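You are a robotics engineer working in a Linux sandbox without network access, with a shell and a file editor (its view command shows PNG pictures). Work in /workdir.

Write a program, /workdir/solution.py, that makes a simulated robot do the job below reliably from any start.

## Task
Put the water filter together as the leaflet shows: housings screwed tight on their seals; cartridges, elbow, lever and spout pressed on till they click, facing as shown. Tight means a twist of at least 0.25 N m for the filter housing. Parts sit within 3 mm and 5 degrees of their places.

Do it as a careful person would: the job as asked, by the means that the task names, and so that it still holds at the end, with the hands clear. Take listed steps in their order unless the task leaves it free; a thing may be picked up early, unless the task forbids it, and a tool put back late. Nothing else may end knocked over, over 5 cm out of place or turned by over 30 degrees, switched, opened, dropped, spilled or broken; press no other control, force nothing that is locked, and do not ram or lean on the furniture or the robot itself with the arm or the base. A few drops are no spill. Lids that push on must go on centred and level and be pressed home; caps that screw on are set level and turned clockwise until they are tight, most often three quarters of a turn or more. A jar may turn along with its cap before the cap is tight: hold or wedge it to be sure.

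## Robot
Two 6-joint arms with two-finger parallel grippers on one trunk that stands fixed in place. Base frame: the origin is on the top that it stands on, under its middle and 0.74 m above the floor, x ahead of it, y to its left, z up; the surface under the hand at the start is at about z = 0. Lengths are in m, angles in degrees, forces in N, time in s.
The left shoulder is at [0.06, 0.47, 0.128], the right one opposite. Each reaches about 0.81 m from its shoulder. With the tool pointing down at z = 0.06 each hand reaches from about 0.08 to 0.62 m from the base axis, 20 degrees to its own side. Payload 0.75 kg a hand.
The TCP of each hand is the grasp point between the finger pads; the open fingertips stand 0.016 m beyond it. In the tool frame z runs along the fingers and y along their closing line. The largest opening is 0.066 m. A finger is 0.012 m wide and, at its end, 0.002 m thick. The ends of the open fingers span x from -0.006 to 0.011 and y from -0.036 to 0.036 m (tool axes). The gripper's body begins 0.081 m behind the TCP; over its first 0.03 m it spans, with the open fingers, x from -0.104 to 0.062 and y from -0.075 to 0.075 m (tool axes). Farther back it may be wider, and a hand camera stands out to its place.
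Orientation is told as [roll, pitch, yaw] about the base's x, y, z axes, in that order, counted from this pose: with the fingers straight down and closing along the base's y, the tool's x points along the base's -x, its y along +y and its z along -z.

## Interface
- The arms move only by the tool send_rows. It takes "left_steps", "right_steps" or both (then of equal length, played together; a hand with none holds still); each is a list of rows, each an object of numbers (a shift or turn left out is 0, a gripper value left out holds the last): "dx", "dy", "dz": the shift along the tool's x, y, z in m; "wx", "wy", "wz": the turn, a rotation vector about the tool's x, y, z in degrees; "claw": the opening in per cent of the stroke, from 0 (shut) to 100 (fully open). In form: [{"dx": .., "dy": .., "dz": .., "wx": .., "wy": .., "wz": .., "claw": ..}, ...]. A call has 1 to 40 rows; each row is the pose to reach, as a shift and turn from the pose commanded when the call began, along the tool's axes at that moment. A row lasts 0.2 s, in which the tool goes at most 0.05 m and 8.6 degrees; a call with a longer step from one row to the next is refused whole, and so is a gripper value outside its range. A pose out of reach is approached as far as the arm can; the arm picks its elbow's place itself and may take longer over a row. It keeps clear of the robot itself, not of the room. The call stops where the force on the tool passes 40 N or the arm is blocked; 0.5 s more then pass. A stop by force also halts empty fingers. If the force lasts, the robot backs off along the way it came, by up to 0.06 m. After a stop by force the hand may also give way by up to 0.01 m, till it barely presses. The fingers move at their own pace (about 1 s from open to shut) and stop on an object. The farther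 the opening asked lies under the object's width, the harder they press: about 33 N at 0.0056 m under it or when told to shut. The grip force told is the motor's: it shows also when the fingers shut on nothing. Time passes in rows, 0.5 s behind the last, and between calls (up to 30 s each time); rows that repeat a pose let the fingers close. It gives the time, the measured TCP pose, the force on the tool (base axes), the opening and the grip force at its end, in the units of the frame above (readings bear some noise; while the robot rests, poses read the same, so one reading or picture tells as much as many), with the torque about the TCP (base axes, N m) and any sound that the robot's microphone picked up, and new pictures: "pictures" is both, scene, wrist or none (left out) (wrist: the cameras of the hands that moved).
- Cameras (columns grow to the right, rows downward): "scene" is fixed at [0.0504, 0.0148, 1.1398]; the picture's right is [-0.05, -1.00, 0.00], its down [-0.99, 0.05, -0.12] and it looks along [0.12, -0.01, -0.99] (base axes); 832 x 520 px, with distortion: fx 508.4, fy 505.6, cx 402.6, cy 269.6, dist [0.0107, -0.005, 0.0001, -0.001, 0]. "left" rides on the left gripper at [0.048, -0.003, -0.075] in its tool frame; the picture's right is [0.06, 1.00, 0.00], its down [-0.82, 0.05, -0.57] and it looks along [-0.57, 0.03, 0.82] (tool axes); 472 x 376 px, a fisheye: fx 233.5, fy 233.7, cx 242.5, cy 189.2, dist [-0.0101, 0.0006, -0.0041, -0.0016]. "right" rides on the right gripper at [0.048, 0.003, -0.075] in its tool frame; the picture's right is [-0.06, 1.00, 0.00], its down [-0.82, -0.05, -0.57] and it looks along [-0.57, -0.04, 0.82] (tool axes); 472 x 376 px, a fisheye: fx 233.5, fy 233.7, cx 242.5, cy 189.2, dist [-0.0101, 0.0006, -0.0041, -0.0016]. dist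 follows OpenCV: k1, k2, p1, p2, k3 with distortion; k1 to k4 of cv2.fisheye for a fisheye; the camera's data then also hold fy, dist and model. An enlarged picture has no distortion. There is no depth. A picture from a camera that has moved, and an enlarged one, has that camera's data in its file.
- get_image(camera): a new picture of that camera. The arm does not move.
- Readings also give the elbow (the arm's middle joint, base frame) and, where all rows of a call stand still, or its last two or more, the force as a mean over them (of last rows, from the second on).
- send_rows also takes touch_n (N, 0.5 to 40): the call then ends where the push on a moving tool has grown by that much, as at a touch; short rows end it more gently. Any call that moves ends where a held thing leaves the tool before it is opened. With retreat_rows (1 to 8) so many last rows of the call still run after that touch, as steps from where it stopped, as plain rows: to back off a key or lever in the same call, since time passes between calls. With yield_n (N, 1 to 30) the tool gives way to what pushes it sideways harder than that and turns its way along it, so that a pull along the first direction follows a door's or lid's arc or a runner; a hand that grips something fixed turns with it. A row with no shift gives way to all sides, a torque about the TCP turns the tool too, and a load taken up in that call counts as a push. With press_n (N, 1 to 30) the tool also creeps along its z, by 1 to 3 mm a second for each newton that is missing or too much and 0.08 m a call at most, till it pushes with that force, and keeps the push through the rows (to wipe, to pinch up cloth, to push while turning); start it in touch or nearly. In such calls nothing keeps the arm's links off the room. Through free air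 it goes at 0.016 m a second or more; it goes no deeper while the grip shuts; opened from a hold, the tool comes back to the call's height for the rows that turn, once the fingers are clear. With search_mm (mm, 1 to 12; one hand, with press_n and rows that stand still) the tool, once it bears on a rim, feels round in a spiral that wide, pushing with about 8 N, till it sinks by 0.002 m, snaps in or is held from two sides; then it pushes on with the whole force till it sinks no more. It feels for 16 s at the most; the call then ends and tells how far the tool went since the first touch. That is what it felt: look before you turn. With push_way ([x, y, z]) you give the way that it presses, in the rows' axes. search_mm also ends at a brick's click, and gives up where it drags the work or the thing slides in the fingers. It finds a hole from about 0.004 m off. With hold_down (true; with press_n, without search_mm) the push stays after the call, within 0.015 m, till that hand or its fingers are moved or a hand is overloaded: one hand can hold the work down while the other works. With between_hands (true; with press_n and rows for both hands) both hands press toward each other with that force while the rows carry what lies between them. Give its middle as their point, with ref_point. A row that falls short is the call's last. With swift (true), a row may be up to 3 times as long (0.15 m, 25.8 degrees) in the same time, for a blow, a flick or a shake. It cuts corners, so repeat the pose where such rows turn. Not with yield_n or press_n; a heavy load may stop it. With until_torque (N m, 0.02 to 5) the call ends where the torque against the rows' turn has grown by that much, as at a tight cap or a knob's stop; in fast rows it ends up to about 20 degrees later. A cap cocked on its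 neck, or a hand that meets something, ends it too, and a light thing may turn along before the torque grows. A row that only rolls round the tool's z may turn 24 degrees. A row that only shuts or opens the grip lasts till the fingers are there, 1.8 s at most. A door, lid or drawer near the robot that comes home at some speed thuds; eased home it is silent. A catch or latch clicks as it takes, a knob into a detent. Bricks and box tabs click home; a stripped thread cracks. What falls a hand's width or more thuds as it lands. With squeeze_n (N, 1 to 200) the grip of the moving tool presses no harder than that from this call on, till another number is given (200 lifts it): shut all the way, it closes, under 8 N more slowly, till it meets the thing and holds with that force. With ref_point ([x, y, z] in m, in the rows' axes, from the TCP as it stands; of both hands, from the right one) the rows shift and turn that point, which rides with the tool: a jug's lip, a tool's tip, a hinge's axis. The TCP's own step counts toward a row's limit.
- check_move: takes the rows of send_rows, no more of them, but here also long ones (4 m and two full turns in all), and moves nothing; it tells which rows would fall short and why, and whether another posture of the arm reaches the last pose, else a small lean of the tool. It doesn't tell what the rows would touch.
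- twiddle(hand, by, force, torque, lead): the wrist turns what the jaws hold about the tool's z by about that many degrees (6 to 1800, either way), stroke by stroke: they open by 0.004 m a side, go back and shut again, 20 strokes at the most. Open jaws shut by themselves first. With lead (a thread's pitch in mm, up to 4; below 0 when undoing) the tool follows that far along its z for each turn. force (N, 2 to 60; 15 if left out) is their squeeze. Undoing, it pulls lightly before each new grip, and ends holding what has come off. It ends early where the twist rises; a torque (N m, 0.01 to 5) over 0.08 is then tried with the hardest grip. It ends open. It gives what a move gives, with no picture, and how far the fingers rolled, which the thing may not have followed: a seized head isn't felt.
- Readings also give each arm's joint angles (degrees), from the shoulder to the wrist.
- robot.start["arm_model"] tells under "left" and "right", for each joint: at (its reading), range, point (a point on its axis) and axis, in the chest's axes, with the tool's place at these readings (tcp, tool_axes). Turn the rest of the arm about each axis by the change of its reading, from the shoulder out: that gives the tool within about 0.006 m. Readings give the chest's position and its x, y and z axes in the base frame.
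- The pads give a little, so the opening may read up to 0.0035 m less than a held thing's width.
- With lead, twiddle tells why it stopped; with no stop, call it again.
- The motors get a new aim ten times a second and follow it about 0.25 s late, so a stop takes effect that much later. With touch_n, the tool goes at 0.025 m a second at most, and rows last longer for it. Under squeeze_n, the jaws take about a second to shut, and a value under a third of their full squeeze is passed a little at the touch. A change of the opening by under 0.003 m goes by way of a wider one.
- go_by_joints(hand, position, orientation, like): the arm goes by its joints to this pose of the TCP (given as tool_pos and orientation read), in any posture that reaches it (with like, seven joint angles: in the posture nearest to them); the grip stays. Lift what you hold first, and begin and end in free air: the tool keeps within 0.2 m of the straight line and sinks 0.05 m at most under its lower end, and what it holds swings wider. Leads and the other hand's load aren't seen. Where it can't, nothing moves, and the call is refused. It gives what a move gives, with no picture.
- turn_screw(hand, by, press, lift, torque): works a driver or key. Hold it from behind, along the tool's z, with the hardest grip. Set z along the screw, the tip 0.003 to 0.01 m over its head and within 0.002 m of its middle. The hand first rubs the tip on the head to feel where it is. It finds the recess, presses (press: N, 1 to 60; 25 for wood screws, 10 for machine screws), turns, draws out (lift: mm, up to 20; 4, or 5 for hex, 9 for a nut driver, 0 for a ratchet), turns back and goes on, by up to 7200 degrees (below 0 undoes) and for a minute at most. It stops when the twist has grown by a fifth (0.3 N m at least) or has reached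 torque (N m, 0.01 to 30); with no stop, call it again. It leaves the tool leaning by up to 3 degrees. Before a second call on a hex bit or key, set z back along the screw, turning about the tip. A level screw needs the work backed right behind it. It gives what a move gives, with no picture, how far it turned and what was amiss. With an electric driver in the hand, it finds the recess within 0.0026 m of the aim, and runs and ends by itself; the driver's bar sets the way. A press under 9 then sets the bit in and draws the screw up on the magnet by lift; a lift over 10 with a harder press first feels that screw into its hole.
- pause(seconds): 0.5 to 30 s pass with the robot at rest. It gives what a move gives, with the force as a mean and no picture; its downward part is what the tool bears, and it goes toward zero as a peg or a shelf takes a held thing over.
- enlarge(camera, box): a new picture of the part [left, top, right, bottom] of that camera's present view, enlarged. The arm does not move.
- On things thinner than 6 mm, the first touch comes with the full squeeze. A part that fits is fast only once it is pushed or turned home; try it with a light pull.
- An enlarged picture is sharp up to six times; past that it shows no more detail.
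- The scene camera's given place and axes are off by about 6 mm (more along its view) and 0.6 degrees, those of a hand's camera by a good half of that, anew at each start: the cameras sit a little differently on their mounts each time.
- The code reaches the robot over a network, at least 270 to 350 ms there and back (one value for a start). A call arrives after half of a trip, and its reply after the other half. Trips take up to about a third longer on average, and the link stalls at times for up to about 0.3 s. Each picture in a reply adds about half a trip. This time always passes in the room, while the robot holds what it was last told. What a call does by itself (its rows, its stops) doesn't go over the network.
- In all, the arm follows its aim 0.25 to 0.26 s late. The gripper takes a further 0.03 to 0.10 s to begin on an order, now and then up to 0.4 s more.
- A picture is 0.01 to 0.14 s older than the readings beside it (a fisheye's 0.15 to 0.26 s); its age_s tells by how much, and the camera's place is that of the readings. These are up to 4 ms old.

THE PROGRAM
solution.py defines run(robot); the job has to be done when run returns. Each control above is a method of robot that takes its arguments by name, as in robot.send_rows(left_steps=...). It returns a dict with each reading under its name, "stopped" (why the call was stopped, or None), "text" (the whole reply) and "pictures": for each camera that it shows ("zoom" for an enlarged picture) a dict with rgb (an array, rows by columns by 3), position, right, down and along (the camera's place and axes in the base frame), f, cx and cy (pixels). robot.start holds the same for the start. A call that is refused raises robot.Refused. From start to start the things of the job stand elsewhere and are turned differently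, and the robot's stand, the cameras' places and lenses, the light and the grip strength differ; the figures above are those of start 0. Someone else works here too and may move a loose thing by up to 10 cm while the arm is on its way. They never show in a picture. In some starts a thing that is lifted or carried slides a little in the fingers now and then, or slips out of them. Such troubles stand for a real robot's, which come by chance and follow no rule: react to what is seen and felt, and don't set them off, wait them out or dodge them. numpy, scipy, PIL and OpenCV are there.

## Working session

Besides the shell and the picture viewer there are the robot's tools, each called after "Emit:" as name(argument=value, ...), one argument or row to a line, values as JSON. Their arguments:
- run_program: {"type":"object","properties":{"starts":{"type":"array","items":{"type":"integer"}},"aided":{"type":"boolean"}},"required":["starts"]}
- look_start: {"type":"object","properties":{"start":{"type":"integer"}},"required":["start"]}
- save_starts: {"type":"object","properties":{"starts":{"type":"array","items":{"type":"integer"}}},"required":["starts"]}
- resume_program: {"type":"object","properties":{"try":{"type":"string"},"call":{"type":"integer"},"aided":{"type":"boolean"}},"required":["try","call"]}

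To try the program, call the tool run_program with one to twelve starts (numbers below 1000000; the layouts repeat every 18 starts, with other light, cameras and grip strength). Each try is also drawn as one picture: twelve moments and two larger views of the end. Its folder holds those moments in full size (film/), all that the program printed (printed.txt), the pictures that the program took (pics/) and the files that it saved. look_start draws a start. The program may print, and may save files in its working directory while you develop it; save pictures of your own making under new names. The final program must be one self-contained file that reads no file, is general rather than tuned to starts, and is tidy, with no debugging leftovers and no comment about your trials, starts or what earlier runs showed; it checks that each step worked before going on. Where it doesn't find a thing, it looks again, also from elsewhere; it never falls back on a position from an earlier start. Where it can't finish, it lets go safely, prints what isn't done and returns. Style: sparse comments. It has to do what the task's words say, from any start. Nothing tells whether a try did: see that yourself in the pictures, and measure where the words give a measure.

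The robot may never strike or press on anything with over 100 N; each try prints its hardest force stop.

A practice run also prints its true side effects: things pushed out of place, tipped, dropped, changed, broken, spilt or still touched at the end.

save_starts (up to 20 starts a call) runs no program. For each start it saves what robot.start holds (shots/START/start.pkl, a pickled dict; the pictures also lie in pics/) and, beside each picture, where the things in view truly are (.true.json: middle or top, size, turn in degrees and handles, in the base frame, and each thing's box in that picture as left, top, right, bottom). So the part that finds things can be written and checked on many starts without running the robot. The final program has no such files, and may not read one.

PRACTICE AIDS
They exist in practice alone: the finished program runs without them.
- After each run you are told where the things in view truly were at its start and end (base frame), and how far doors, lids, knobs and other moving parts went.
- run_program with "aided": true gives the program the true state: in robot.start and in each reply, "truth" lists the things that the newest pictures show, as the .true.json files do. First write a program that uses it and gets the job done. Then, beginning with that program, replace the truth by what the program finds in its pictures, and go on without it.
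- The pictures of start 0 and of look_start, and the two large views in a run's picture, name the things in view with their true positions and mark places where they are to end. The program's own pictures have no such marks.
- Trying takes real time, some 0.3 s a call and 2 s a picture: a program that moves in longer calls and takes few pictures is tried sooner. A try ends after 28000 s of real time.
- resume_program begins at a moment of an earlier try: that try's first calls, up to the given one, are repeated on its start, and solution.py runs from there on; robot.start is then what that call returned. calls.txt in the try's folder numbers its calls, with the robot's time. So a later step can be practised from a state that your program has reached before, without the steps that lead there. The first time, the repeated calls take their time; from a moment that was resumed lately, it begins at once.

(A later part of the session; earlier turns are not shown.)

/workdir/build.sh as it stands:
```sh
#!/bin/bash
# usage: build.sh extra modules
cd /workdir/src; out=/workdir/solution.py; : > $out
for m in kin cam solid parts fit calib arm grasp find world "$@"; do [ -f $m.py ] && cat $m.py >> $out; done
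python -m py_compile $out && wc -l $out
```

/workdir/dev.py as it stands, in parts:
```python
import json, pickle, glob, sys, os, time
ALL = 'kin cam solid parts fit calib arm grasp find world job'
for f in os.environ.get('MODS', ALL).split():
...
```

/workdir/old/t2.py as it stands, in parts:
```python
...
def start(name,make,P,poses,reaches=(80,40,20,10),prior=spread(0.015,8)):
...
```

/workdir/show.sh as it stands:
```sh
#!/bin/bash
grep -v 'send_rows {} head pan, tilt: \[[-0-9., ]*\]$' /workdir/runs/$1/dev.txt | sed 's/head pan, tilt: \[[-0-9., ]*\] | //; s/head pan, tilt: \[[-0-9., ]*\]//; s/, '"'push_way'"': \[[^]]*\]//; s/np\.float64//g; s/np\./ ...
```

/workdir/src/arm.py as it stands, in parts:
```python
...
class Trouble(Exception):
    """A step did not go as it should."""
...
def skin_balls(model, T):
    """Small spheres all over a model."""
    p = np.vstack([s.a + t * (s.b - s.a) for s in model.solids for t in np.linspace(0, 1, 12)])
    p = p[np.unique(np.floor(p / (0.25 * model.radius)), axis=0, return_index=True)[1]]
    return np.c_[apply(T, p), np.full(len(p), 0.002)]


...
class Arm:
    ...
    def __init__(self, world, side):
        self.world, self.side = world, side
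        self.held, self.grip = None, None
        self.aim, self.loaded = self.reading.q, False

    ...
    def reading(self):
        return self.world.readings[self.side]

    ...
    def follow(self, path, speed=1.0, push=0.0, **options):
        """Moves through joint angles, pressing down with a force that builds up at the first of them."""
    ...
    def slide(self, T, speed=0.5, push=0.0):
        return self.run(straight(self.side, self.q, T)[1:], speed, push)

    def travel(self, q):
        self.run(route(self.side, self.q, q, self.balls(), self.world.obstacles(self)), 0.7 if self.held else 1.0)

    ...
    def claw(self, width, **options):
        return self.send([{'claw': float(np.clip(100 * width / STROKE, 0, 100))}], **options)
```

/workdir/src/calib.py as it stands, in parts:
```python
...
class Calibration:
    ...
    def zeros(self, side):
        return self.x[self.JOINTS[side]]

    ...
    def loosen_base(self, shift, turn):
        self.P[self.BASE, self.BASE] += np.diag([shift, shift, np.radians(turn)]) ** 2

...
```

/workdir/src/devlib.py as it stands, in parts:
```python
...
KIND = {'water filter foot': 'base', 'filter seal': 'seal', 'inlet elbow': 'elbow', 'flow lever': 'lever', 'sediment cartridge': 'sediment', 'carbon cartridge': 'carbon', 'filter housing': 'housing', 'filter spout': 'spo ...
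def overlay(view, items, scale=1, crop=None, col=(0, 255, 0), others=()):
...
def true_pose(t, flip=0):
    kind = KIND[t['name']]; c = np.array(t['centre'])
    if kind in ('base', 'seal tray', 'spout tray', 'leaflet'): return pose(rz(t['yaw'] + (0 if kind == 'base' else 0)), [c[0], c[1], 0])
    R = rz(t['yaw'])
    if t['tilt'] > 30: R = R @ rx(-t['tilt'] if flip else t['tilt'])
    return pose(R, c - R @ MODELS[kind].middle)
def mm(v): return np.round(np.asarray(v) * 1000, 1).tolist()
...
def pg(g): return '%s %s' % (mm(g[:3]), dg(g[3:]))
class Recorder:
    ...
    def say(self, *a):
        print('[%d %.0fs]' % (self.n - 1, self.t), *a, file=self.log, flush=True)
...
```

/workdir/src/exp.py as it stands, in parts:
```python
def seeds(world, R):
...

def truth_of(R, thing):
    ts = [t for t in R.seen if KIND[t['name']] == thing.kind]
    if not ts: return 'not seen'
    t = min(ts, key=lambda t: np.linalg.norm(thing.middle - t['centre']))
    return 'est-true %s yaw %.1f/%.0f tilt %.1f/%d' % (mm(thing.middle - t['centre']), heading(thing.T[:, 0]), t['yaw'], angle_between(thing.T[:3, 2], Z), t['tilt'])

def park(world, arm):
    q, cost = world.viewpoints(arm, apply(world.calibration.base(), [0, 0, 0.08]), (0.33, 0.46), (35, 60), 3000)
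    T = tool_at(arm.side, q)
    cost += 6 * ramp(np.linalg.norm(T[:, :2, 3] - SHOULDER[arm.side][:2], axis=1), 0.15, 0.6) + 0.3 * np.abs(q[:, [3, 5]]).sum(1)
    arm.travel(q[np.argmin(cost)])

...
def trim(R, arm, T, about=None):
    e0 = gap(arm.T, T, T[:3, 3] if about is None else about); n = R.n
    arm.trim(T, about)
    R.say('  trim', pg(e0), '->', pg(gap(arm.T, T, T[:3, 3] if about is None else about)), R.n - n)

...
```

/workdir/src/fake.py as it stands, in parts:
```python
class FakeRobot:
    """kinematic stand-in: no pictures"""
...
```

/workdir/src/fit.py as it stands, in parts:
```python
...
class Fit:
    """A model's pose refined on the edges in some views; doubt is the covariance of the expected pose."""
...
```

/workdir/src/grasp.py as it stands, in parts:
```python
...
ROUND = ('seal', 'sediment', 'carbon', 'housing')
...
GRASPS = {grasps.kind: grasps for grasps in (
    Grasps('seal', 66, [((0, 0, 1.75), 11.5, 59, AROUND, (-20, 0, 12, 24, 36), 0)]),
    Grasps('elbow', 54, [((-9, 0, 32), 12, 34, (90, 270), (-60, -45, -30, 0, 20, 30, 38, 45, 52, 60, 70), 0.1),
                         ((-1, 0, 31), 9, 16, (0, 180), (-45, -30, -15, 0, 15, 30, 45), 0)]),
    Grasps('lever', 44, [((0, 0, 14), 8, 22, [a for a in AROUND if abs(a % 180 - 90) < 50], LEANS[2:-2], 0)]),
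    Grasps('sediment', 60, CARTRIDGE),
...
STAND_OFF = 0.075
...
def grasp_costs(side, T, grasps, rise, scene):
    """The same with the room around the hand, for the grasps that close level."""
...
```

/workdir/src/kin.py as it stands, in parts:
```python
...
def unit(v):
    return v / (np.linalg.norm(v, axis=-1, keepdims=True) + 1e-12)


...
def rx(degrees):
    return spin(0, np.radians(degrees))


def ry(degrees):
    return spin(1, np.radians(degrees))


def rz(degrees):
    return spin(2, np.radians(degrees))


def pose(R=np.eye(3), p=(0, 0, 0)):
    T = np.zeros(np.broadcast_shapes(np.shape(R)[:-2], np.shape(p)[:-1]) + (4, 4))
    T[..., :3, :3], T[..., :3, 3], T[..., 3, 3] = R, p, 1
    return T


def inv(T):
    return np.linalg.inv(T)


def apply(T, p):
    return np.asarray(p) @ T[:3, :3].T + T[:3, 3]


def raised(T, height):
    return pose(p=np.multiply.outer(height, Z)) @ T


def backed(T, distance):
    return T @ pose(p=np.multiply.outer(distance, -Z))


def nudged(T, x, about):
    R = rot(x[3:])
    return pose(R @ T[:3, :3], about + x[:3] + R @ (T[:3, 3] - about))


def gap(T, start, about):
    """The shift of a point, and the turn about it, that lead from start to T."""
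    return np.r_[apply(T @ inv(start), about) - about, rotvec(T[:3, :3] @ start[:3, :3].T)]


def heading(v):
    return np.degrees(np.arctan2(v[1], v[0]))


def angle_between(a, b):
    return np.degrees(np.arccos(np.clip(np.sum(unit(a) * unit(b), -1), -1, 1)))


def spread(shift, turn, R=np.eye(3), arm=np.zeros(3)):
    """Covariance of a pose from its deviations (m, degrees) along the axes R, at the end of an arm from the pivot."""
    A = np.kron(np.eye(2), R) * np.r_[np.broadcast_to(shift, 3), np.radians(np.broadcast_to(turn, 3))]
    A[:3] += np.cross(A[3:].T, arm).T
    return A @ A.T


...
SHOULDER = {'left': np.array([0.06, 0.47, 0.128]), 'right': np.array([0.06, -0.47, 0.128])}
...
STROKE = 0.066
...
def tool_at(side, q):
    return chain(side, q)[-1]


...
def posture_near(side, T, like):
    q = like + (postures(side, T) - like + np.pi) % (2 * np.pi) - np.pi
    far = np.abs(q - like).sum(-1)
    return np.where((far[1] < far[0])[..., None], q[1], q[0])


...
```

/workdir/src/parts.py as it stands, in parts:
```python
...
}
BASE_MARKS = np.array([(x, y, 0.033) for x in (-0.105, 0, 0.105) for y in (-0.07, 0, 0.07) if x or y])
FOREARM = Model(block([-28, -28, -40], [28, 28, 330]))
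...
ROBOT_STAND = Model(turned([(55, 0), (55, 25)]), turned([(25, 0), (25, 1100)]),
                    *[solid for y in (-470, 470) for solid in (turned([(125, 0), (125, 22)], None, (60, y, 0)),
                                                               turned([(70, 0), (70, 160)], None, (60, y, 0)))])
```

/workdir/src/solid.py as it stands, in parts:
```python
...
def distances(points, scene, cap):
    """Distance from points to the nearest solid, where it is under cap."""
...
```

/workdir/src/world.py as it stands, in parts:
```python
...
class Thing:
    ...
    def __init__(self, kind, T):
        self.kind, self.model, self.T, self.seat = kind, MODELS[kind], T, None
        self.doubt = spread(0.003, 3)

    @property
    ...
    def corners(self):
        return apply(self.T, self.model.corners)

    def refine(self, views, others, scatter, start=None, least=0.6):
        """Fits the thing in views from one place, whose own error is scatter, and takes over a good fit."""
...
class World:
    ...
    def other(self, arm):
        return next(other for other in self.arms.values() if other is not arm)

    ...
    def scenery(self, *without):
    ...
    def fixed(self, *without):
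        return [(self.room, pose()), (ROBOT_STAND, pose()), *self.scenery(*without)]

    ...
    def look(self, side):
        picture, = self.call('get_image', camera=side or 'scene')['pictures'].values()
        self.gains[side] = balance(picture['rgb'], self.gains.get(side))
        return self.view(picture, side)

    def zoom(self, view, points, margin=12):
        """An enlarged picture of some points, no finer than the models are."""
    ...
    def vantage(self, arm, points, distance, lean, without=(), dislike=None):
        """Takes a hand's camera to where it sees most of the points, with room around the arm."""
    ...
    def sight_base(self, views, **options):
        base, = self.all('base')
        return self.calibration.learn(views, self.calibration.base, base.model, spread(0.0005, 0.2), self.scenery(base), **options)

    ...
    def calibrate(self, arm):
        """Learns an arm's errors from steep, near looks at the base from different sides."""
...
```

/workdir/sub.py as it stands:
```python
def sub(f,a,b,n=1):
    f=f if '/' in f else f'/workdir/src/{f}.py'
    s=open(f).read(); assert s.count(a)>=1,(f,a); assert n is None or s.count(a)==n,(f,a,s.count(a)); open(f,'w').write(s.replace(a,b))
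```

```bash
cd /workdir && cat > src/plan.py <<'E'


# ---- Planning

class Stop:
    """A pose where a part may be taken or left, with the cost and the postures of each grasp there."""

    def __init__(self, world, thing, T, rise=0.04, penalty=0.0):
        self.T, self.rise, self.penalty, self.cost, self.q = T, rise, penalty, {}, {}
        for side in SHOULDER:
            self.cost[side], self.q[side] = grasp_costs(side, T, GRASPS[thing.kind], rise, world.fixed(thing))


class Move:
    """The best way for one hand to take a part from one stop to another."""

    def __init__(self, thing, start, end):
        self.thing, self.end, self.cost, grasps = thing, end, np.inf, GRASPS[thing.kind]
        for side in SHOULDER:
            q0, q1 = start.q[side][:, :, None], end.q[side][:, None]
            cost = start.cost[side][:, :, None] + end.cost[side][:, None] + (grasps.cost + thing.spoilt[side])[:, None, None]
            cost = np.where(np.isfinite(cost), cost + 0.1 * np.linalg.norm((q0 - q1)[..., 0, :], axis=-1), np.inf)
            k, i, j = np.unravel_index(np.argmin(cost), cost.shape)
            if cost[k, i, j] + end.penalty < self.cost:
                self.cost, self.side, self.k = cost[k, i, j] + end.penalty, side, k
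                self.pick, self.place = start.q[side][k, i], end.q[side][k, j]


def free_spots(world, thing, count):
    """Poses in which a part can rest on the open table."""
    scene, found = [(ROBOT_STAND, pose()), *world.scenery(thing)], []
    for _ in range(40 * count):
        rests = RESTS[thing.kind]
        T = pose(rz(world.rng.uniform(0, 360)), world.rng.uniform([0.1, -0.38, 0], [0.52, 0.38, 0])) @ rests[world.rng.integers(len(rests))]
        balls = skin_balls(thing.model, T)[:, :3]
        if distances(balls, scene, np.full(len(balls), 0.03)).min() > 0.022:
            found.append(T)
        if len(found) == count:
            break
    return found


def first_move(world, thing, goals):
    """The first move on the cheapest way to one of the goals, by way of the table if need be."""
    stops = [Stop(world, thing, thing.T), *goals]
    best = min((Move(thing, stops[0], goal) for goal in goals), key=lambda move: move.cost)
    total = best.cost
    for bearable in (4, 8, np.inf, np.inf):
        if total < bearable:
            break
        stops += [Stop(world, thing, T, penalty=2 + 2 * (T[2, 2] < thing.T[2, 2] - 0.5)) for T in free_spots(world, thing, 30)]
        each = np.array([np.concatenate([stop.cost[side].min(1) + (GRASPS[thing.kind].cost + thing.spoilt[side]) / 2
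                                         for side in SHOULDER]) for stop in stops])
        cost = (each[:, None] + each).min(2) + [stop.penalty + 0.3 for stop in stops]
        totals, before = dijkstra(np.where(np.isfinite(cost), cost, 0), indices=0, return_predecessors=True)
        n = 1 + np.argmin(totals[1:1 + len(goals)])
        total = totals[n]
        if np.isfinite(total):
            while before[n]:
                n = before[n]
            best = Move(thing, stops[0], stops[n])
    if np.isinf(total):
        raise Trouble('no grasp leads the %s to its place' % thing.kind)
    return best


class Stroke:
    """The best grasp to turn a seated part with, and how far it goes toward an angle (degrees, about z)."""

    def __init__(self, world, thing, T, angle):
        grasps, steps = GRASPS[thing.kind], int(abs(angle) / 15 + 0.999)
        self.thing, self.angle, self.cost = thing, 0, np.inf
        turns = np.linspace(0, angle, steps + 1)
        stops = [Stop(world, thing, T @ pose(rz(a)), 0.004) for a in turns[:1 if thing.kind in ROUND else None]]
        for side in SHOULDER:
            if thing.kind in ROUND:
                cost, q = (np.array([np.roll(x[side], round(-a / 15), 1) for a in turns]) for x in (stops[0].cost, stops[0].q))
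            else:
                cost, q = np.array([stop.cost[side] for stop in stops]), np.array([stop.q[side] for stop in stops])
            cost[1:][~(np.abs(np.diff(q[..., 0, :], axis=0)).max(-1) < 0.6)] = np.inf
            cost = np.maximum.accumulate(cost) + (grasps.cost + thing.spoilt[side])[:, None]
            cost += (1.5 * np.abs(angle) / np.maximum(np.abs(turns), 1e-3) ** 1 + 0 * turns)[:, None, None] if steps else 0
            n, k, i = np.unravel_index(np.argmin(cost), cost.shape)
            if cost[n, k, i] < self.cost:
                self.cost, self.side, self.k, self.angle, self.pick = cost[n, k, i], side, k, turns[n], q[0, k, i]
        if np.isinf(self.cost) or angle and not self.angle:
            raise Trouble('no hand can turn the %s' % thing.kind)
E
cat > src/job.py <<'E'


# ---- The job

class Step:
    """A part's seat in the base's frame (mm), and how far above it the part first meets the base."""

    def __init__(self, name, kind, seat, entry):
        self.name, self.kind, self.seat, self.entry = name, kind, pose(p=np.array(seat) / 1000), entry / 1000
        self.thing = None


STEPS = (('first seal', 'seal', (-50, 30, 32), 16), ('second seal', 'seal', (50, 30, 32), 16),
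         ('elbow', 'elbow', (-72, -47, 34), 14), ('lever', 'lever', (72, -47, 40.5), 9.5),
         ('sediment cartridge', 'sediment', (-50, 30, 49), 11), ('carbon cartridge', 'carbon', (50, 30, 49), 11),
         ('first housing', 'housing', (-50, 30, 38), 111), ('second housing', 'housing', (50, 30, 38), 111),
         ('spout', 'spout', (0, -47, 34), 14))


class Job:
    def __init__(self, world):
        self.world = world

    def sight(self, arm, thing, scatter=0.0006):
        world = self.world
        near = world.zoom(world.look(arm.side), thing.corners, 25)
        fit = thing.refine([near], world.scenery(thing), spread(scatter, 0.3))
        note('  sight', thing.kind, round(fit.score, 2), fit.count, pg(fit.miss), truth_of(thing)); snap('sight', near, world, thing)  #dev
        return fit

    def grasp(self, move):
        """Closes a hand on a part, after two looks on the way in."""
        world, thing, grasps = self.world, move.thing, GRASPS[move.thing.kind]
        arm, planned = world.arms[move.side], tool_at(move.side, move.pick[0])
        world.park(world.other(arm))
        arm.claw(STROKE)
        arm.travel(move.pick[3])
        thing.seat = None
        for distance in (0.03, 0):
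            thing.doubt = spread([0.006, 0.006, 0.0015], [1.5, 1.5, 6])
            if not self.sight(arm, thing).good:
                raise Trouble('the %s is not where it was' % thing.kind)
            T = min(thing.T @ grasps.G[move.k], key=lambda T: np.linalg.norm(T - planned))
            arm.slide(backed(T, distance), 0.3)
            arm.trim(backed(T, distance), within=0.0012)
            if distance:
                arm.claw(grasps.opening)
        point = apply(thing.T, grasps.point[move.k])
        before = arm.T
        arm.claw(0)
        note('  width', mm(arm.reading.width), pg(gap(before, T, point)), pg(gap(arm.T, T, point)))  #dev
        if abs(arm.reading.width + 0.001 - grasps.width[move.k]) > 0.004:
            raise Trouble('the fingers missed the %s' % thing.kind)
        arm.held, arm.grip, arm.pinch = thing, inv(arm.T) @ thing.T, grasps.point[move.k]
        arm.grip[1, 3] -= apply(arm.grip, arm.pinch)[1]
        return arm

    def measure(self, arm, socket, shift=0.003, turn=4):
        """Finds the held part in the hand with both hands' cameras; tells where they see the base."""
        world, thing = self.world, arm.held
        world.scenery()
        own = world.look(arm.side)
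        near = world.zoom(own, np.vstack([thing.corners, socket]), 8)
        world.calibration.loosen_base(0.001, 0.3)
        fit = world.sight_base([own, near])
        base = own.T @ fit.in_camera if fit.good else world.calibration.base()
        foot, = world.all('base')
        others = world.scenery(foot)
        far = world.zoom(world.look(world.other(arm).side), np.vstack([thing.corners, foot.corners]), 5)
        anchor = Fit([far], foot.model, base, spread(0.003, 0.5), others)
        far.T = base @ inv(anchor.T) @ far.T
        others, old = world.scenery(thing), thing.T
        thing.doubt = spread([shift, 0.001, shift], [turn / 3, turn, turn / 2], arm.T[:3, :3], thing.middle - apply(thing.T, arm.pinch))
        fits = [thing.refine([far], others, spread(0.0005, 0.3))] if anchor.score > 0.6 else []
        mid = thing.T  #dev
        fits.append(thing.refine([near], others, spread(0.0005, 0.3)))
        note('  measure base %.2f/%d anchor %.2f/%d %s' % (fit.score, fit.count, anchor.score, anchor.count, pg(anchor.miss)), ['%.2f/%d' % (f.score, f.count) for f in fits], 'far', pg(gap(mid, old, old[:3, 3])), 'own', pg(gap(thing.T, mid, old[:3, 3])), truth_of(thing))  #dev
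        snap('far', far, world, thing, foot); snap('own', near, world, thing, foot)  #dev
        arm.grip = inv(arm.T) @ thing.T
        return base

    def watch(self, arm, points):
        """Takes the other hand's camera to a side view of the work."""
        world, across, middle = self.world, arm.T[:3, 1], np.mean(points, 0)
        points = np.vstack([points, points, apply(world.calibration.base(), BASE_MARKS)])
        points = points[np.argsort(np.linalg.norm(points - middle, axis=1))]
        world.vantage(world.other(arm), points, (0.24, 0.4), (30, 75), [arm.held],
                      lambda q, eyes: 1 - np.abs(unit(eyes - middle) @ across))

    def place(self, arm, T, speed=0.3, within=0.0009):
        arm.slide(T @ inv(arm.grip), speed)
        return arm.trim(T @ inv(arm.grip), T[:3, 3], within)

    def off(self, arm, seat):
        return gap(arm.T @ arm.grip, seat, seat[:3, 3])

    def insert(self, arm, step, seat, entry, depth):
        """Leads the held part's lower end a little way in; tells its seat as the cameras saw it."""
        world, thing = self.world, arm.held
        socket = apply(world.calibration.base() @ seat, rz(np.arange(0, 360, 90)) @ [thing.model.half[0] + 0.003, 0, entry])
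        offsets = [0 * X, 0 * X] + list(rz(np.arange(0, 720, 72)) @ X * np.repeat([[0.0015], [0.003]], 5, 0))
        hovering = False
        for offset in offsets:
            for _ in range(3):
                goal = self.measure(arm, socket, *((0.002, 2) if hovering else (0.003, 4))) @ seat
                if thing.kind in ROUND:
                    goal = goal @ pose(rz(heading((inv(goal) @ thing.T)[:, 0])))
                aim = pose(p=offset) @ goal
                close = hovering and np.linalg.norm(self.off(arm, aim)[:2]) < 0.004
                left, hovering = self.place(arm, raised(aim, entry + 0.005), 0.2), True
                if close:
                    break
            note('  hover', mm(left), pg(self.off(arm, goal)))  #dev
            arm.slide(raised(aim, entry - depth) @ inv(arm.grip), 0.12)
            note('  lowered', pg(self.off(arm, goal)), force_of(arm), world.sounds)  #dev
            if self.off(arm, goal)[2] < entry - depth / 2:
                return goal
            arm.slide(raised(aim, entry + 0.006) @ inv(arm.grip), 0.2)
        raise Trouble('the %s does not go in' % step.name)

    def press(self, arm, goal):
        """Presses straight down, harder and harder, till the part clicks."""
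        world, aim = self.world, raised(goal, -0.001)
        for force in (0.1, 4, 8, 12, 16, 20, 24):
            if 'snap' in world.sounds:
                break
            arm.run([posture_near(arm.side, aim @ inv(arm.grip), arm.q)], 0.12, force)
            off = gap(arm.T @ arm.grip, goal, apply(goal, arm.pinch))
            note('  press', force, pg(self.off(arm, goal)), force_of(arm), world.sounds)  #dev
            aim = nudged(aim, -0.6 * off * [1, 1, 0, 1, 1, 1], apply(goal, arm.pinch))
            if off[2] < -0.005:
                break
        arm.run([arm.q], 0.2)
        return 'snap' in world.sounds

    def release(self, arm, seated=True):
        world, thing = self.world, arm.held
        world.scenery()
        arm.held = None
        if seated:
            thing.seat = inv(world.calibration.base()) @ thing.T
        arm.claw(GRASPS[thing.kind].opening)
        arm.slide(backed(arm.T, STAND_OFF), 0.4)

    def check(self, arm, thing, step):
        """How far a part on the base is from its seat."""
        world = self.world
        own = world.look(arm.side)
        world.scenery()
        near = world.zoom(own, thing.corners, 20)
        fit = world.sight_base([own, near])
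        base = own.T @ fit.in_camera if fit.good else world.calibration.base()
        others = world.scenery(thing)
        thing.doubt = spread([0.0015, 0.0015, 0.003], [3, 3, 4])
        fit = thing.refine([near], others, spread(0.0003, 0.2))
        thing.seat = inv(base) @ thing.T
        off = gap(thing.seat, step.seat, step.seat[:3, 3])
        note('  check', step.name, '%.2f/%d' % (fit.score, fit.count), mm(off[:3]), 'tilt %.1f yaw %.1f' % (angle_between(thing.seat[:3, 2], Z), heading(thing.seat[:, 0])), true_seat(thing)); snap('check', near, world, thing)  #dev
        return off

    def turn(self, arm, goal, angle, push, **options):
        path = [arm.q]
        for a in np.linspace(0, angle, int(abs(angle) / 4) + 2)[1:]:
            path.append(posture_near(arm.side, goal @ pose(rz(a)) @ inv(arm.grip), path[-1]))
        if np.isnan(path).any():
            raise Trouble('the turn is out of reach')
        return arm.follow(np.array(path[1:]), 0.5, push, **options)

    def bring(self, step):
        """Takes a part, by way of the table if need be, and holds it over its seat."""
        world = self.world
        while True:
            moves, base = [], world.calibration.base()
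            for thing in world.all(step.kind):
                if thing.seat is None:
                    yaws = (0,) if step.kind in ROUND else range(-180, 180, 30)
                    goals = [Stop(world, thing, raised(base @ step.seat @ pose(rz(a)), 0.005 * (step.kind == 'seal')), step.entry + 0.02,
                                  (1.5 + abs(a) / 180) * (a != 0)) for a in yaws]
                    moves.append(first_move(world, thing, goals))
                    moves[-1].direct = moves[-1].end in goals
            move = min(moves, key=lambda move: move.cost + 9 * (not move.direct))
            note('PLAN', step.name, move.side, move.direct, round(move.cost, 2), 'k', move.k, 'lean %.0f %.0f' % tuple(angle_between(tool_at(move.side, q[0])[:3, 2], -Z) for q in (move.pick, move.place)), 'yaw %.0f' % heading((inv(base) @ move.end.T)[:, 0]))  #dev
            arm = self.grasp(move)
            arm.slide(raised(arm.T, 0.04), 0.4)
            arm.travel(move.place[1])
            if move.direct:
                return arm, step.seat @ pose(rz(heading((inv(base) @ move.end.T)[:, 0])))
            thing, goal = arm.held, move.end.T
            if thing.kind in ROUND:
                goal = goal @ pose(rz(heading((inv(goal) @ arm.T @ arm.grip)[:, 0])))
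            self.place(arm, raised(goal, 0.012))
            arm.slide(raised(goal, -0.001) @ inv(arm.grip), 0.12)
            self.release(arm, False)
E
cat > src/exp4.py <<'E'

def experiment(world, R):
    aided_setup(world, R); job = Job(world)
    for step in [Step(*s) for s in STEPS]:
        try:
            arm, seat = job.bring(step); thing = arm.held; world.sounds.clear()
            job.watch(arm, apply(world.calibration.base() @ seat, [[0, 0, step.entry + h] for h in (0, 0.01, 0.03, 0.05)]))
            goal = job.insert(arm, step, seat, step.entry, 0.007 if step.kind != 'housing' else 0.014)
            if step.kind == 'seal':
                arm.slide(raised(goal, 0.002) @ inv(arm.grip), 0.12); note('  down', pg(job.off(arm, goal)), force_of(arm))
            elif step.kind == 'housing':
                job.place(arm, raised(goal, 0.03), within=0.002)
                goal = job.insert(arm, step, seat, 0.012, 0.007) if 0 else goal
                socket = apply(goal, [[0, 0, 0]])
                goal = job.measure(arm, socket, 0.002, 2) @ seat; goal = goal @ pose(rz(heading((inv(goal) @ thing.T)[:, 0])))
                job.place(arm, raised(goal, 0.017))
                for h in (0.01, 0.006, 0.002):
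                    arm.slide(raised(goal, h) @ inv(arm.grip), 0.12); note('  down', h, pg(job.off(arm, goal)), force_of(arm), world.sounds)
                arm.run([arm.q]); job.release(arm); job.check(arm, thing, step); total = 0
                for n in range(14):
                    stroke = Stroke(world, thing, thing.T, -120); note('STROKE', stroke.side, stroke.k, stroke.angle, round(stroke.cost, 1))
                    arm = job.grasp(stroke); goal = world.calibration.base() @ step.seat
                    goal = raised(goal, job.off(arm, goal)[2] - 0.002) @ pose(rz(heading((inv(goal) @ arm.T @ arm.grip)[:, 0])))
                    arm.slide(goal @ inv(arm.grip), 0.2, 3); tq = []
                    for a in np.arange(0, stroke.angle, -30):
                        r = job.turn(arm, goal @ pose(rz(a)), max(-30, stroke.angle - a), 3); tq.append(r[arm.side + '_wrist_torque'][2]); total += 30
                        note('  turn', total, pg(job.off(arm, goal @ pose(rz(a - 30)))), force_of(arm), world.sounds)
                        if sum(t > 0.45 for t in tq) > 1: break
                    arm.run([arm.q]); job.release(arm); job.check(arm, thing, step)
                    if sum(t > 0.45 for t in tq) > 1: break
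                continue
            else:
                yaw = heading(seat[:, 0])
                if abs(yaw) > 1:
                    job.release(arm); job.check(arm, thing, step)
                    while True:
                        yaw = heading(thing.seat[:, 0]); stroke = Stroke(world, thing, thing.T, -yaw); note('STROKE', stroke.side, stroke.k, stroke.angle, round(stroke.cost, 1))
                        arm = job.grasp(stroke); goal = world.calibration.base() @ step.seat
                        at = raised(goal, job.off(arm, goal)[2]) @ pose(rz(heading((inv(goal) @ arm.T @ arm.grip)[:, 0])))
                        last = abs(stroke.angle + yaw) < 1
                        job.turn(arm, at, -heading((inv(goal) @ at)[:, 0]) if last else stroke.angle, 0); note('  turned', pg(job.off(arm, goal)), force_of(arm), world.sounds)
                        if last: break
                        job.release(arm); job.check(arm, thing, step)
                job.press(arm, goal)
                if step.kind in ('elbow', 'lever', 'spout'):
                    at = arm.T @ arm.grip
                    for a, b in ((0, 6), (6, -6)):
                        job.turn(arm, at @ pose(rz(a)), b, 0); world.look(arm.side); note('  swivel', pg(job.off(arm, goal)), force_of(arm), world.sounds, true_seat(thing))
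            job.release(arm); job.check(arm, thing, step)
        except Trouble as e:
            note('TROUBLE', e); print(step.name, e); return
E
python - <<'E'
import re
s=open('/workdir/src/exp.py').read()
s=s[:s.index('def truth_of')]+'''def nearest_truth(thing):
    ts = [t for t in REC.seen if KIND[t['name']] == thing.kind]
    return min(ts, key=lambda t: np.linalg.norm(thing.middle - t['centre'])) if ts else None
def truth_of(thing):
    t = nearest_truth(thing)
    return 'not seen' if not t else 'est-true %s yaw %.1f/%.0f tilt %.1f/%d' % (mm(thing.middle - t['centre']), heading(thing.T[:, 0]), t['yaw'], angle_between(thing.T[:3, 2], Z), t['tilt'])
def true_seat(thing):
    t = nearest_truth(thing); b = [t for t in REC.seen if KIND[t['name']] == 'base']
    if not t or not b: return 'not seen'
    return 'TRUE mid %s yaw %.0f tilt %d' % (mm(apply(inv(true_pose(b[0])), t['centre'])), (t['yaw'] - b[0]['yaw'] + 180) % 360 - 180, t['tilt'])
def force_of(arm): return 'F %s T %s' % (np.round(REC.last[arm.side + '_wrist_force']).astype(int).tolist(), REC.last[arm.side + '_wrist_torque'])
def note(*a): REC.say(*a)
def snap(tag, view, world, *things):
    cv2.imwrite('o%04d_%s.jpg' % (REC.n, tag), overlay(view, [(t.model, t.T) for t in things], others=[(t.model, t.T) for t in world.things if t not in things])[..., ::-1])

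def aided_setup(world, R):
    R.seen = R.start['truth']; seeds(world, R)
    for arm in world.arms.values(): world.park(arm)
    world.look(None); seeds(world, R)
    for arm in world.arms.values():
        world.calibrate(arm); world.park(arm)
    world.look(None); seeds(world, R)
    note('base', truth_of(world.all('base')[0]))
    for t in R.seen:
        if KIND[t['name']] == 'elbow':
            thing, = world.all('elbow'); arm = min(world.arms.values(), key=lambda a: np.linalg.norm(SHOULDER[a.side] - thing.middle))
            world.vantage(arm, thing.corners[::20], (0.18, 0.26), (0, 40), [thing]); v = world.zoom(world.look(arm.side), thing.corners, 25)
            thing.T = max((Fit([v], thing.model, true_pose(t, f), spread([0.005, 0.005, 0.002], 3), world.scenery(thing)) for f in (0, 1)), key=lambda f: f.score).T
            break

def run(robot):
    global REC
    REC = R = Recorder(robot); world = World(R)
    try:
        experiment(world, R)
    except Exception:
        import traceback; R.say(traceback.format_exc()); print(traceback.format_exc()[-500:])
    print('cpu', time.process_time(), 'calls', R.n)
'''
open('/workdir/src/exp.py','w').write(s)
import sys; sys.path.insert(0,'/workdir')
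from sub import sub
sub('world',"        self.doubt = spread(0.003, 3)\n","        self.doubt, self.spoilt = spread(0.003, 3), {side: np.zeros(len(GRASPS[kind].G) if kind in GRASPS else 0) for side in SHOULDER}\n")
sub('arm',"self.held, self.grip = None, None","self.held, self.grip, self.pinch = None, None, None")
sub('parts',"BASE_MARKS =","""RESTS = {'seal': [pose()], 'elbow': [pose(rx(a), 0.008 * Z) for a in (90, -90)], 'lever': [pose()],
         'sediment': [pose()], 'carbon': [pose()], 'housing': [pose()], 'spout': [pose(ry(a), 0.0105 * Z) for a in (90, -90)]}
BASE_MARKS =""")
sub('/workdir/build.sh','find world "$@"','world plan find job "$@"')
sub('/workdir/dev.py','grasp find world job','grasp world plan find job')
E
cat > t1.py <<'E'
import os; os.environ['MODS']='kin cam solid parts fit calib arm grasp world plan job exp fake'
from dev import *
import dev
os.chdir('tmp')
for i in (map(int,sys.argv[1:]) if sys.argv[1:] else range(18)):
    t0=time.process_time()
    R=dev.REC=Recorder(FakeRobot(i)); w=World(R); R.seen=R.start['truth']; seeds(w,R)
    try:
        for a in w.arms.values(): w.park(a)
    except Exception as e: print(i,'park',e)
    out=[]; base=w.calibration.base()
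    for step in [Step(*s) for s in STEPS]:
        ts=[t for t in w.all(step.kind) if t.seat is None]
        if not ts: out.append('missing'); continue
        txt=step.kind[:3]+':'
        try:
          for hop in range(4):
            moves=[]
            for thing in ts:
                yaws = (0,) if step.kind in ROUND else range(-180, 180, 30)
                goals = [Stop(w, thing, raised(base @ step.seat @ pose(rz(a)), 0.005 * (step.kind == 'seal')), step.entry + 0.02,(1.5 + abs(a) / 180) * (a != 0)) for a in yaws]
                m=first_move(w,thing,goals); m.direct=m.end in goals; moves.append(m)
            m=min(moves,key=lambda m:m.cost+9*(not m.direct))
            txt+='%s%.1f/%d,%d'%(m.side[0],m.cost,*[round(angle_between(tool_at(m.side,q[0])[:3,2],-Z)) for q in (m.pick,m.place)])
            m.thing.T=m.end.T
            if m.direct: break
            txt+='>'
          yaw=heading((inv(base)@m.end.T)[:,0]); th=m.thing
          while abs(yaw)>1:
              s=Stroke(w,th,base@step.seat@pose(rz(yaw)),-yaw); yaw+=s.angle; txt+='(%s%d)'%(s.side[0],round(s.angle))
          if step.kind=='housing':
              s=Stroke(w,th,base@step.seat,-180); txt+='(%s%d k%d)'%(s.side[0],s.angle,s.k)
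          th.seat=step.seat
        except Trouble as e: txt+='--'; ts[0].seat=step.seat
        out.append(txt)
    print(i,' '.join(out),'cpu %.1f'%(time.process_time()-t0),flush=True)
E
export OMP_NUM_THREADS=1; (python t1.py 0 1 2 3 4 5 6 7 8 > tmp/o1 2>&1 &  python t1.py 9 10 11 12 13 14 15 16 17 > tmp/o2 2>&1; wait); cat tmp/o1 tmp/o2
```

```text
0 sea:l0.3/0,0 sea:l0.3/0,0 elb:l2.3/45,45 lev:r1.4/24,24 sed:l0.1/12,12 car:l0.1/0,0 hou:r0.2/24,24(r-150 k5) hou:r0.5/36,36(l-180 k3) spo:r1.7/15,15 cpu 3.8
1 sea:l0.2/0,0 sea:l0.4/0,0 elb:-- lev:r0.2/12,12 sed:l0.1/0,0 car:l0.1/12,12 hou:l0.8/48,48(l-180 k3) hou:r1.0/48,48(l-120 k5) spo:r0.5/24,24 cpu 6.5
2 sea:l0.2/0,0 sea:l0.3/0,0 elb:l5.0/20,70(r-60) lev:l0.2/12,12 sed:l0.1/0,0 car:l0.1/0,0 hou:r0.8/48,48(l-180 k3) hou:r1.4/48,48(l-180 k3) spo:r0.5/12,12 cpu 4.9
3 sea:l0.4/0,0 sea:l1.5/20,20 elb:l3.7/30,60(l-60) lev:r0.3/0,0 sed:l0.2/12,12 car:l0.7/36,36 hou:r0.4/36,36(l-135 k6) hou:r0.3/24,24(r-165 k5) spo:r0.4/12,12 cpu 4.2
4 sea:l0.3/0,0 sea:l1.3/20,20 elb:l3.1/45,52(l-60) lev:r0.5/0,0 sed:l0.1/12,12 car:r0.1/12,12 hou:r0.5/36,36(l-135 k6) hou:r0.3/24,24(r-165 k4) spo:r0.4/12,12 cpu 4.3
5 sea:l0.2/0,0 sea:l0.4/0,0 elb:-- lev:r0.2/0,0 sed:l0.1/0,0 car:l0.2/12,12 hou:l0.5/36,36(l-180 k3) hou:r0.3/24,24(l-135 k5) spo:r0.6/24,24 cpu 7.5
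6 sea:l1.2/20,20 sea:-- elb:l2.9/45,45(l-30)(r-30) lev:r0.1/0,0 sed:r0.2/24,24 car:r0.1/12,12 hou:r0.7/36,36(r-90 k6) hou:r0.3/24,24(r-135 k5) spo:r0.4/12,12 cpu 7.0
7 sea:l1.2/20,20 sea:l0.3/0,0 elb:r2.0/30,60 lev:r0.1/0,0 sed:l0.8/30,30 car:l0.1/12,12 hou:r0.1/12,12(r-180 k3) hou:r0.2/12,12(r-180 k3) spo:r0.7/0,0 cpu 4.2
8 sea:l0.2/0,0 sea:l0.3/0,0 elb:l1.9/38,52 lev:r1.7/36,36 sed:l0.1/0,0 car:l0.1/0,0 hou:r0.4/36,36(l-180 k3) hou:r2.7/60,60(l-180 k3) spo:r0.9/36,36 cpu 3.5
9 sea:l0.3/0,0 sea:l0.5/0,0 elb:l3.7/38,52 lev:r0.6/24,24 sed:l0.2/12,12 car:l0.1/0,0 hou:r0.2/12,12(r-180 k3) hou:r0.5/36,36(l-180 k3) spo:r1.2/15,15 cpu 4.2
10 sea:l0.2/0,0 sea:l0.3/0,0 elb:l4.3/20,70(r-60) lev:l0.2/12,12 sed:l0.1/0,0 car:-- hou:l0.4/24,24(l-180 k3) hou:l1.7/60,60(l-150 k5) spo:r0.8/36,36 cpu 18.7
11 sea:l0.3/0,0 sea:l0.3/0,0 elb:l3.6/38,52(l60) lev:l0.3/0,0 sed:l0.2/12,12 car:l0.0/0,0 hou:l0.8/48,48(l-135 k6) hou:r1.0/48,48(l-180 k3) spo:r6.4/48,42>l4.4/42,48(l60) cpu 9.3
12 sea:l0.4/0,0 sea:l1.6/20,20 elb:-- lev:r0.2/0,0 sed:l0.2/12,12 car:l0.5/36,36 hou:r0.2/24,24(r-135 k5) hou:r0.1/12,12(r-180 k3) spo:r0.4/0,0 cpu 7.2
13 sea:l0.3/0,0 sea:l0.7/12,12 elb:l3.5/45,45(l-60) lev:r0.3/0,0 sed:l0.1/12,12 car:-- hou:l0.2/24,24(l-150 k4) hou:r0.5/36,36(l-135 k6) spo:r0.7/24,24 cpu 17.8
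14 sea:l0.2/0,0 sea:l0.3/0,0 elb:l1.7/30,60 lev:r0.3/12,12 sed:l0.1/0,0 car:l0.1/12,12 hou:r0.5/36,36(l-180 k3) hou:r0.3/24,24(r-135 k5) spo:r0.4/12,12 cpu 4.8
15 sea:l0.3/0,0 sea:l0.4/0,0 elb:-- lev:r0.3/24,24 sed:l0.2/0,0 car:l0.1/0,0 hou:l0.5/36,36(l-150 k5) hou:r0.4/36,36(l-180 k3) spo:r1.9/30,30 cpu 6.2
16 sea:l0.3/0,0 sea:l1.0/0,0 elb:-- lev:r0.4/12,12 sed:l0.1/0,0 car:r0.2/12,12 hou:r0.3/24,24(l-180 k4) hou:r0.6/36,36(l-180 k3) spo:r0.4/12,12 cpu 8.3
17 sea:l0.2/0,0 sea:l0.6/0,0 elb:l2.0/46,60 lev:r0.2/0,0 sed:l0.2/0,0 car:r0.1/0,0 hou:l0.2/12,12(l-180 k3) hou:r0.2/12,12(r-180 k3) spo:r0.3/0,0 cpu 4.5
```

```bash
cd /workdir && ./build.sh devlib exp exp4
```

```text
1438 /workdir/solution.py
```

Emit:
run_program(
  starts=[14,17,4],
  aided=true,
)

```text
start 14: the program ran to its end; ended at 266 s after 140 calls; force stops 0; side effects: filter elbow is still touched; picture: runs/013_start14/film.png
truly, at the start (base frame, m): water filter foot middle [0.228, 0.029, 0.03], turned -75.0 degrees; filter seal middle [0.289, 0.412, 0.015], turned 94.0 degrees; filter seal middle [0.297, 0.303, 0.015], turned 94.0 degrees; inlet elbow middle [0.469, 0.103, 0.008], turned 166.0 degrees; flow lever middle [0.188, -0.304, 0.012], turned -2.0 degrees; sediment cartridge middle [0.418, 0.376, 0.054], turned 26.0 degrees; carbon cartridge middle [0.425, 0.026, 0.05], turned 14.0 degrees; filter housing middle [0.151, -0.186, 0.072], turned -15.0 degrees; filter housing middle [0.425, -0.104, 0.072], turned -83.0 degrees; filter spout middle [0.421, -0.318, 0.088], turned -88.0 degrees; grey housing tray middle [0.357, -0.32, 0.01], turned -88.0 degrees; filter leaflet middle [0.625, 0.01, 0.133], turned -90.0 degrees; grey cartridge tray middle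 [0.368, 0.363, 0.01], turned -86.0 degrees
truly, at the end (base frame, m): water filter foot middle [0.228, 0.029, 0.03], turned -75.0 degrees; filter seal middle [0.27, -0.011, 0.034], turned 40.0 degrees; filter seal middle [0.244, 0.085, 0.034], turned 59.0 degrees; inlet elbow middle [0.161, 0.094, 0.055], turned -70.0 degrees; flow lever middle [0.188, -0.304, 0.012], turned -2.0 degrees; sediment cartridge middle [0.418, 0.376, 0.054], turned 26.0 degrees; carbon cartridge middle [0.425, 0.026, 0.05], turned 14.0 degrees; filter housing middle [0.151, -0.186, 0.072], turned -15.0 degrees; filter housing middle [0.425, -0.104, 0.072], turned -83.0 degrees; filter spout middle [0.421, -0.318, 0.088], turned -88.0 degrees; grey cartridge tray middle [0.368, 0.363, 0.01], turned -86.0 degrees; grey housing tray middle [0.357, -0.32, 0.01], turned -88.0 degrees
.off(arm, goal)), force_of(arm), world.sounds, true_seat(thing))
                                                                                                          ~~~~~~~~^^^^^
  File "solution.py", line 1360, in force_of
    def force_of(arm): return 'F %s T %s' % (np.round(REC.last[arm.side + '_wrist_force']).astype(int).tolist(), REC.last[arm.side + '_wrist_torque'])
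                                                      ~~~~~~~~^^^^^^^^^^^^^^^^^^^^^^^^^^^
KeyError: 'left_wrist_force'

cpu 6.906651436 calls 141

start 17: the program ran to its end; ended at 181 s after 100 calls; force stops 0; side effects: none; picture: runs/013_start17/film.png
truly, at the start (base frame, m): water filter foot middle [0.199, -0.02, 0.03], turned -64.0 degrees; filter seal middle [0.22, 0.33, 0.015], turned 90.0 degrees; filter seal middle [0.22, 0.22, 0.015], turned 90.0 degrees; inlet elbow middle [0.148, 0.291, 0.012], turned -75.0 degrees; flow lever middle [0.403, -0.147, 0.012], turned -180.0 degrees; sediment cartridge middle [0.344, 0.448, 0.05], turned -140.0 degrees; carbon cartridge middle [0.418, -0.076, 0.05], turned -8.0 degrees; filter housing middle [0.405, 0.027, 0.072], turned 157.0 degrees; filter housing middle [0.231, -0.267, 0.076], turned -153.0 degrees; filter spout middle [0.35, -0.393, 0.088], turned -105.0 degrees; filter leaflet middle [0.565, -0.031, 0.133], turned -90.0 degrees; grey housing tray middle [0.288, -0.376, 0.01], turned -105.0 degrees; grey cartridge tray middle [0.295, 0.275, 0.01], turned -90.0 degrees
truly, at the end (base frame, m): water filter foot middle [0.199, -0.02, 0.03], turned -64.0 degrees; filter seal middle [0.248, -0.052, 0.034], turned 102.0 degrees; filter seal middle [0.204, 0.038, 0.034], turned 73.0 degrees; inlet elbow middle [0.148, 0.291, 0.012], turned -75.0 degrees; flow lever middle [0.403, -0.147, 0.012], turned -180.0 degrees; sediment cartridge middle [0.344, 0.448, 0.05], turned -140.0 degrees; carbon cartridge middle [0.418, -0.076, 0.05], turned -8.0 degrees; filter housing middle [0.405, 0.027, 0.072], turned 157.0 degrees; filter housing middle [0.231, -0.267, 0.076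], turned -153.0 degrees; filter spout middle [0.35, -0.393, 0.088], turned -105.0 degrees; grey housing tray middle [0.288, -0.376, 0.01], turned -105.0 degrees; filter leaflet middle [0.565, -0.031, 0.133], turned -90.0 degrees; grey cartridge tray middle [0.295, 0.275, 0.01], turned -90.0 degrees
elbow no grasp leads the elbow to its place
cpu 8.154742419 calls 101

start 4: the program ran to its end; ended at 287 s after 157 calls; force stops 0; side effects: filter elbow is still touched; picture: runs/013_start4/film.png
truly, at the start (base frame, m): water filter foot middle [0.315, -0.034, 0.03], turned -92.0 degrees; filter seal middle [0.202, 0.372, 0.015], turned 88.0 degrees; filter seal middle [0.198, 0.262, 0.015], turned 88.0 degrees; inlet elbow middle [0.302, 0.192, 0.013], turned -176.0 degrees; flow lever middle [0.19, -0.354, 0.016], turned 163.0 degrees; sediment cartridge middle [0.461, 0.338, 0.05], turned 107.0 degrees; carbon cartridge middle [0.179, 0.051, 0.05], turned 107.0 degrees; filter housing middle [0.489, -0.298, 0.072], turned -104.0 degrees; filter housing middle [0.215, -0.22, 0.076], turned 57.0 degrees; filter spout middle [0.351, -0.314, 0.088], turned -93.0 degrees; filter leaflet middle [0.575, 0.01, 0.133], turned -90.0 degrees; grey housing tray middle [0.286, -0.31, 0.01], turned -93.0 degrees; grey cartridge tray middle [0.275, 0.314, 0.01], turned -92.0 degrees
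truly, at the end (base frame, m): water filter foot middle [0.315, -0.034, 0.03], turned -92.0 degrees; filter seal middle [0.344, -0.084, 0.034], turned 172.0 degrees; filter seal middle [0.347, 0.015, 0.034], turned 94.0 degrees; inlet elbow middle [0.269, 0.048, 0.055], turned -83.0 degrees; flow lever middle [0.19, -0.354, 0.016], turned 163.0 degrees; sediment cartridge middle [0.461, 0.338, 0.05], turned 107.0 degrees; carbon cartridge middle [0.179, 0.051, 0.05], turned 107.0 degrees; filter housing middle [0.489, -0.298, 0.072], turned -104.0 degrees; filter housing middle [0.215, -0.22, 0.076], turned 57.0 degrees; filter spout middle [0.351, -0.314, 0.088], turned -93.0 degrees; grey cartridge tray middle [0.268, 0.313, 0.01], turned -94.0 degrees; filter leaflet middle [0.575, 0.01, 0.133], turned -90.0 degrees; grey housing tray middle [0.286, -0.31, 0.01], turned -93.0 degrees
.off(arm, goal)), force_of(arm), world.sounds, true_seat(thing))
                                                                                                          ~~~~~~~~^^^^^
  File "solution.py", line 1360, in force_of
    def force_of(arm): return 'F %s T %s' % (np.round(REC.last[arm.side + '_wrist_force']).astype(int).tolist(), REC.last[arm.side + '_wrist_torque'])
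                                                      ~~~~~~~~^^^^^^^^^^^^^^^^^^^^^^^^^^^
KeyError: 'left_wrist_force'

cpu 5.918055467 calls 158
```

```bash
cd /workdir && ./show.sh 013_start4 | cut -c1-250 | sed -n '9,$p' | grep -v '  sight\|  width' | head -120
```

```text
[22 64s] base est-true [6.0,-6.1,5.3] yaw -92.0/-92 tilt 0.0/0
[25 68s] PLAN first seal left True 0.34 k 1 lean 0 0 yaw 0
[47 102s]   measure base 0.84/426 anchor 0.96/404 [-0.6,1.5,1.0] [0.5,-0.2,-0.2] ['0.85/91','0.98/453'] far [0.5,0.3,0.7] [-0.0,-0.4,-1.6] own [-0.4,-0.4,0.2] [-0.3,0.4,-0.0] est-true [7.3,-8.0,0.6] yaw 101.6/94 tilt 0.8/1
[54 110s]   measure base 0.81/393 anchor 0.96/386 [-0.8,1.6,1.1] [0.6,-0.1,-0.2] ['0.88/83','0.93/459'] far [0.6,0.2,-0.1] [0.0,0.1,0.2] own [-0.3,-0.1,0.1] [-0.2,0.2,0.0] est-true [7.1,-8.5,0.3] yaw 101.9/94 tilt 0.5/0
[56 115s]   hover 0.4 [0.2,0.3,20.9] [-0.1,-0.0,0.1]
[57 118s]   lowered [-0.1,0.6,10.5] [-0.3,-0.5,-0.1] F [1,-3,6] T [0.19,0.19,0.02] []
[58 120s]   down [-0.0,0.4,4.4] [-0.0,-0.3,-0.3] F [-8,12,4] T [0.08,0.18,0.05]
[62 124s]   check first seal 0.52/323 [-0.5,-0.1,4.7] tilt 0.4 yaw -166.4 TRUE mid [-50.1,30.3,34.0] yaw -174 tilt 0
[62 124s] PLAN second seal left True 1.54 k 0 lean 20 20 yaw 0
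[82 161s]   measure base 0.95/543 anchor 0.97/349 [-1.1,0.1,0.3] [-0.4,-0.4,0.0] ['0.74/87','0.95/452'] far [-0.1,-0.1,-0.6] [-1.2,0.3,2.3] own [-0.5,0.2,0.4] [0.2,0.1,0.1] est-true [7.1,-6.5,-0.1] yaw 165.7/172 tilt 0.6/1
[91 171s]   measure base 0.94/544 anchor 0.96/338 [-1.3,-0.1,0.6] [-0.4,-0.4,0.0] ['0.84/73','0.96/446'] far [-0.1,0.4,-0.3] [0.4,-0.1,0.1] own [-0.2,0.0,0.2] [-0.0,0.1,0.1] est-true [7.1,-6.6,-0.5] yaw 165.7/172 tilt 0.6/1
[95 179s]   hover 0.7 [-0.3,0.2,22.2] [-0.1,0.2,-0.1]
[96 183s]   lowered [0.6,-0.4,12.4] [-0.3,-0.1,-0.2] F [3,-7,10] T [0.37,0.31,-0.02] []
[97 185s]   down [0.1,-0.2,8.1] [-0.3,-0.1,-0.0] F [1,-1,10] T [0.18,0.16,0.01]
[101 189s]   check second seal 0.92/289 [-0.7,-0.4,0.9] tilt 2.5 yaw -100.7 TRUE mid [49.0,30.7,34.0] yaw -96 tilt 0
[101 189s] PLAN elbow left True 3.06 k 17 lean 44 52 yaw 60
[128 238s]   measure base 0.74/658 anchor 0.98/478 [-1.4,0.8,0.6] [0.6,-0.1,-0.3] ['0.77/59','0.84/189'] far [0.1,-0.2,-5.7] [-1.7,0.8,0.1] own [-0.1,0.2,-0.0] [-0.0,0.1,0.2] est-true [8.0,-6.9,0.9] yaw -32.2/-32 tilt 1.9/2
[135 245s]   measure base 0.75/584 anchor 0.98/474 [-1.1,0.6,0.8] [0.6,-0.1,-0.4] ['0.93/57','0.86/181'] far [0.4,0.4,0.2] [-0.3,0.1,0.1] own [-0.0,-0.0,0.1] [0.2,-0.0,0.0] est-true [7.7,-6.9,0.4] yaw -31.8/-32 tilt 0.3/0
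[136 249s]   hover 0.6 [0.2,0.5,18.5] [-0.0,0.1,-0.2]
[137 252s]   lowered [0.3,0.5,7.3] [-0.3,-0.2,-0.3] F [4,-3,5] T [0.0,0.05,-0.21] []
[141 256s]   check elbow 0.95/170 [0.4,0.4,1.8] tilt 0.7 yaw 59.4 TRUE mid [-76.1,-54.7,56.0] yaw 60 tilt 0
[141 256s] STROKE left 28 -59.438071901725124 1.5
[153 281s]   turned [-0.2,-0.1,1.2] [-0.2,0.2,0.2] F [6,-12,-1] T [0.06,0.11,0.03] []
[154 283s] send_rows {} heard: snap
[154 283s]   press 0.1 [0.3,-0.1,-0.2] [-0.3,0.0,-0.1] F [0,2,5] T [-0.08,0.19,0.06] ['snap']
[156 287s] send_rows {} heard: pop
[157 287s] Traceback (most recent call last):
  File "solution.py",line 1384,in run
    experiment(world,R)
    ~~~~~~~~~~^^^^^^^^^^
  File "solution.py",line 1435,in experiment
    job.turn(arm,at @ pose(rz(a)),b,0); world.look(arm.side); note('  swivel',pg(job.off(arm,goal)),force_of(arm),world.sounds,true_seat(thing))
                                                                                                          ~~~~~~~~^^^^^
  File "solution.py",line 1360,in force_of
    def force_of(arm): return 'F %s T %s' % (round(REC.last[arm.side + '_wrist_force']).astype(int).tolist(),REC.last[arm.side + '_wrist_torque'])
                                                      ~~~~~~~~^^^^^^^^^^^^^^^^^^^^^^^^^^^
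KeyError: 'left_wrist_force'
```

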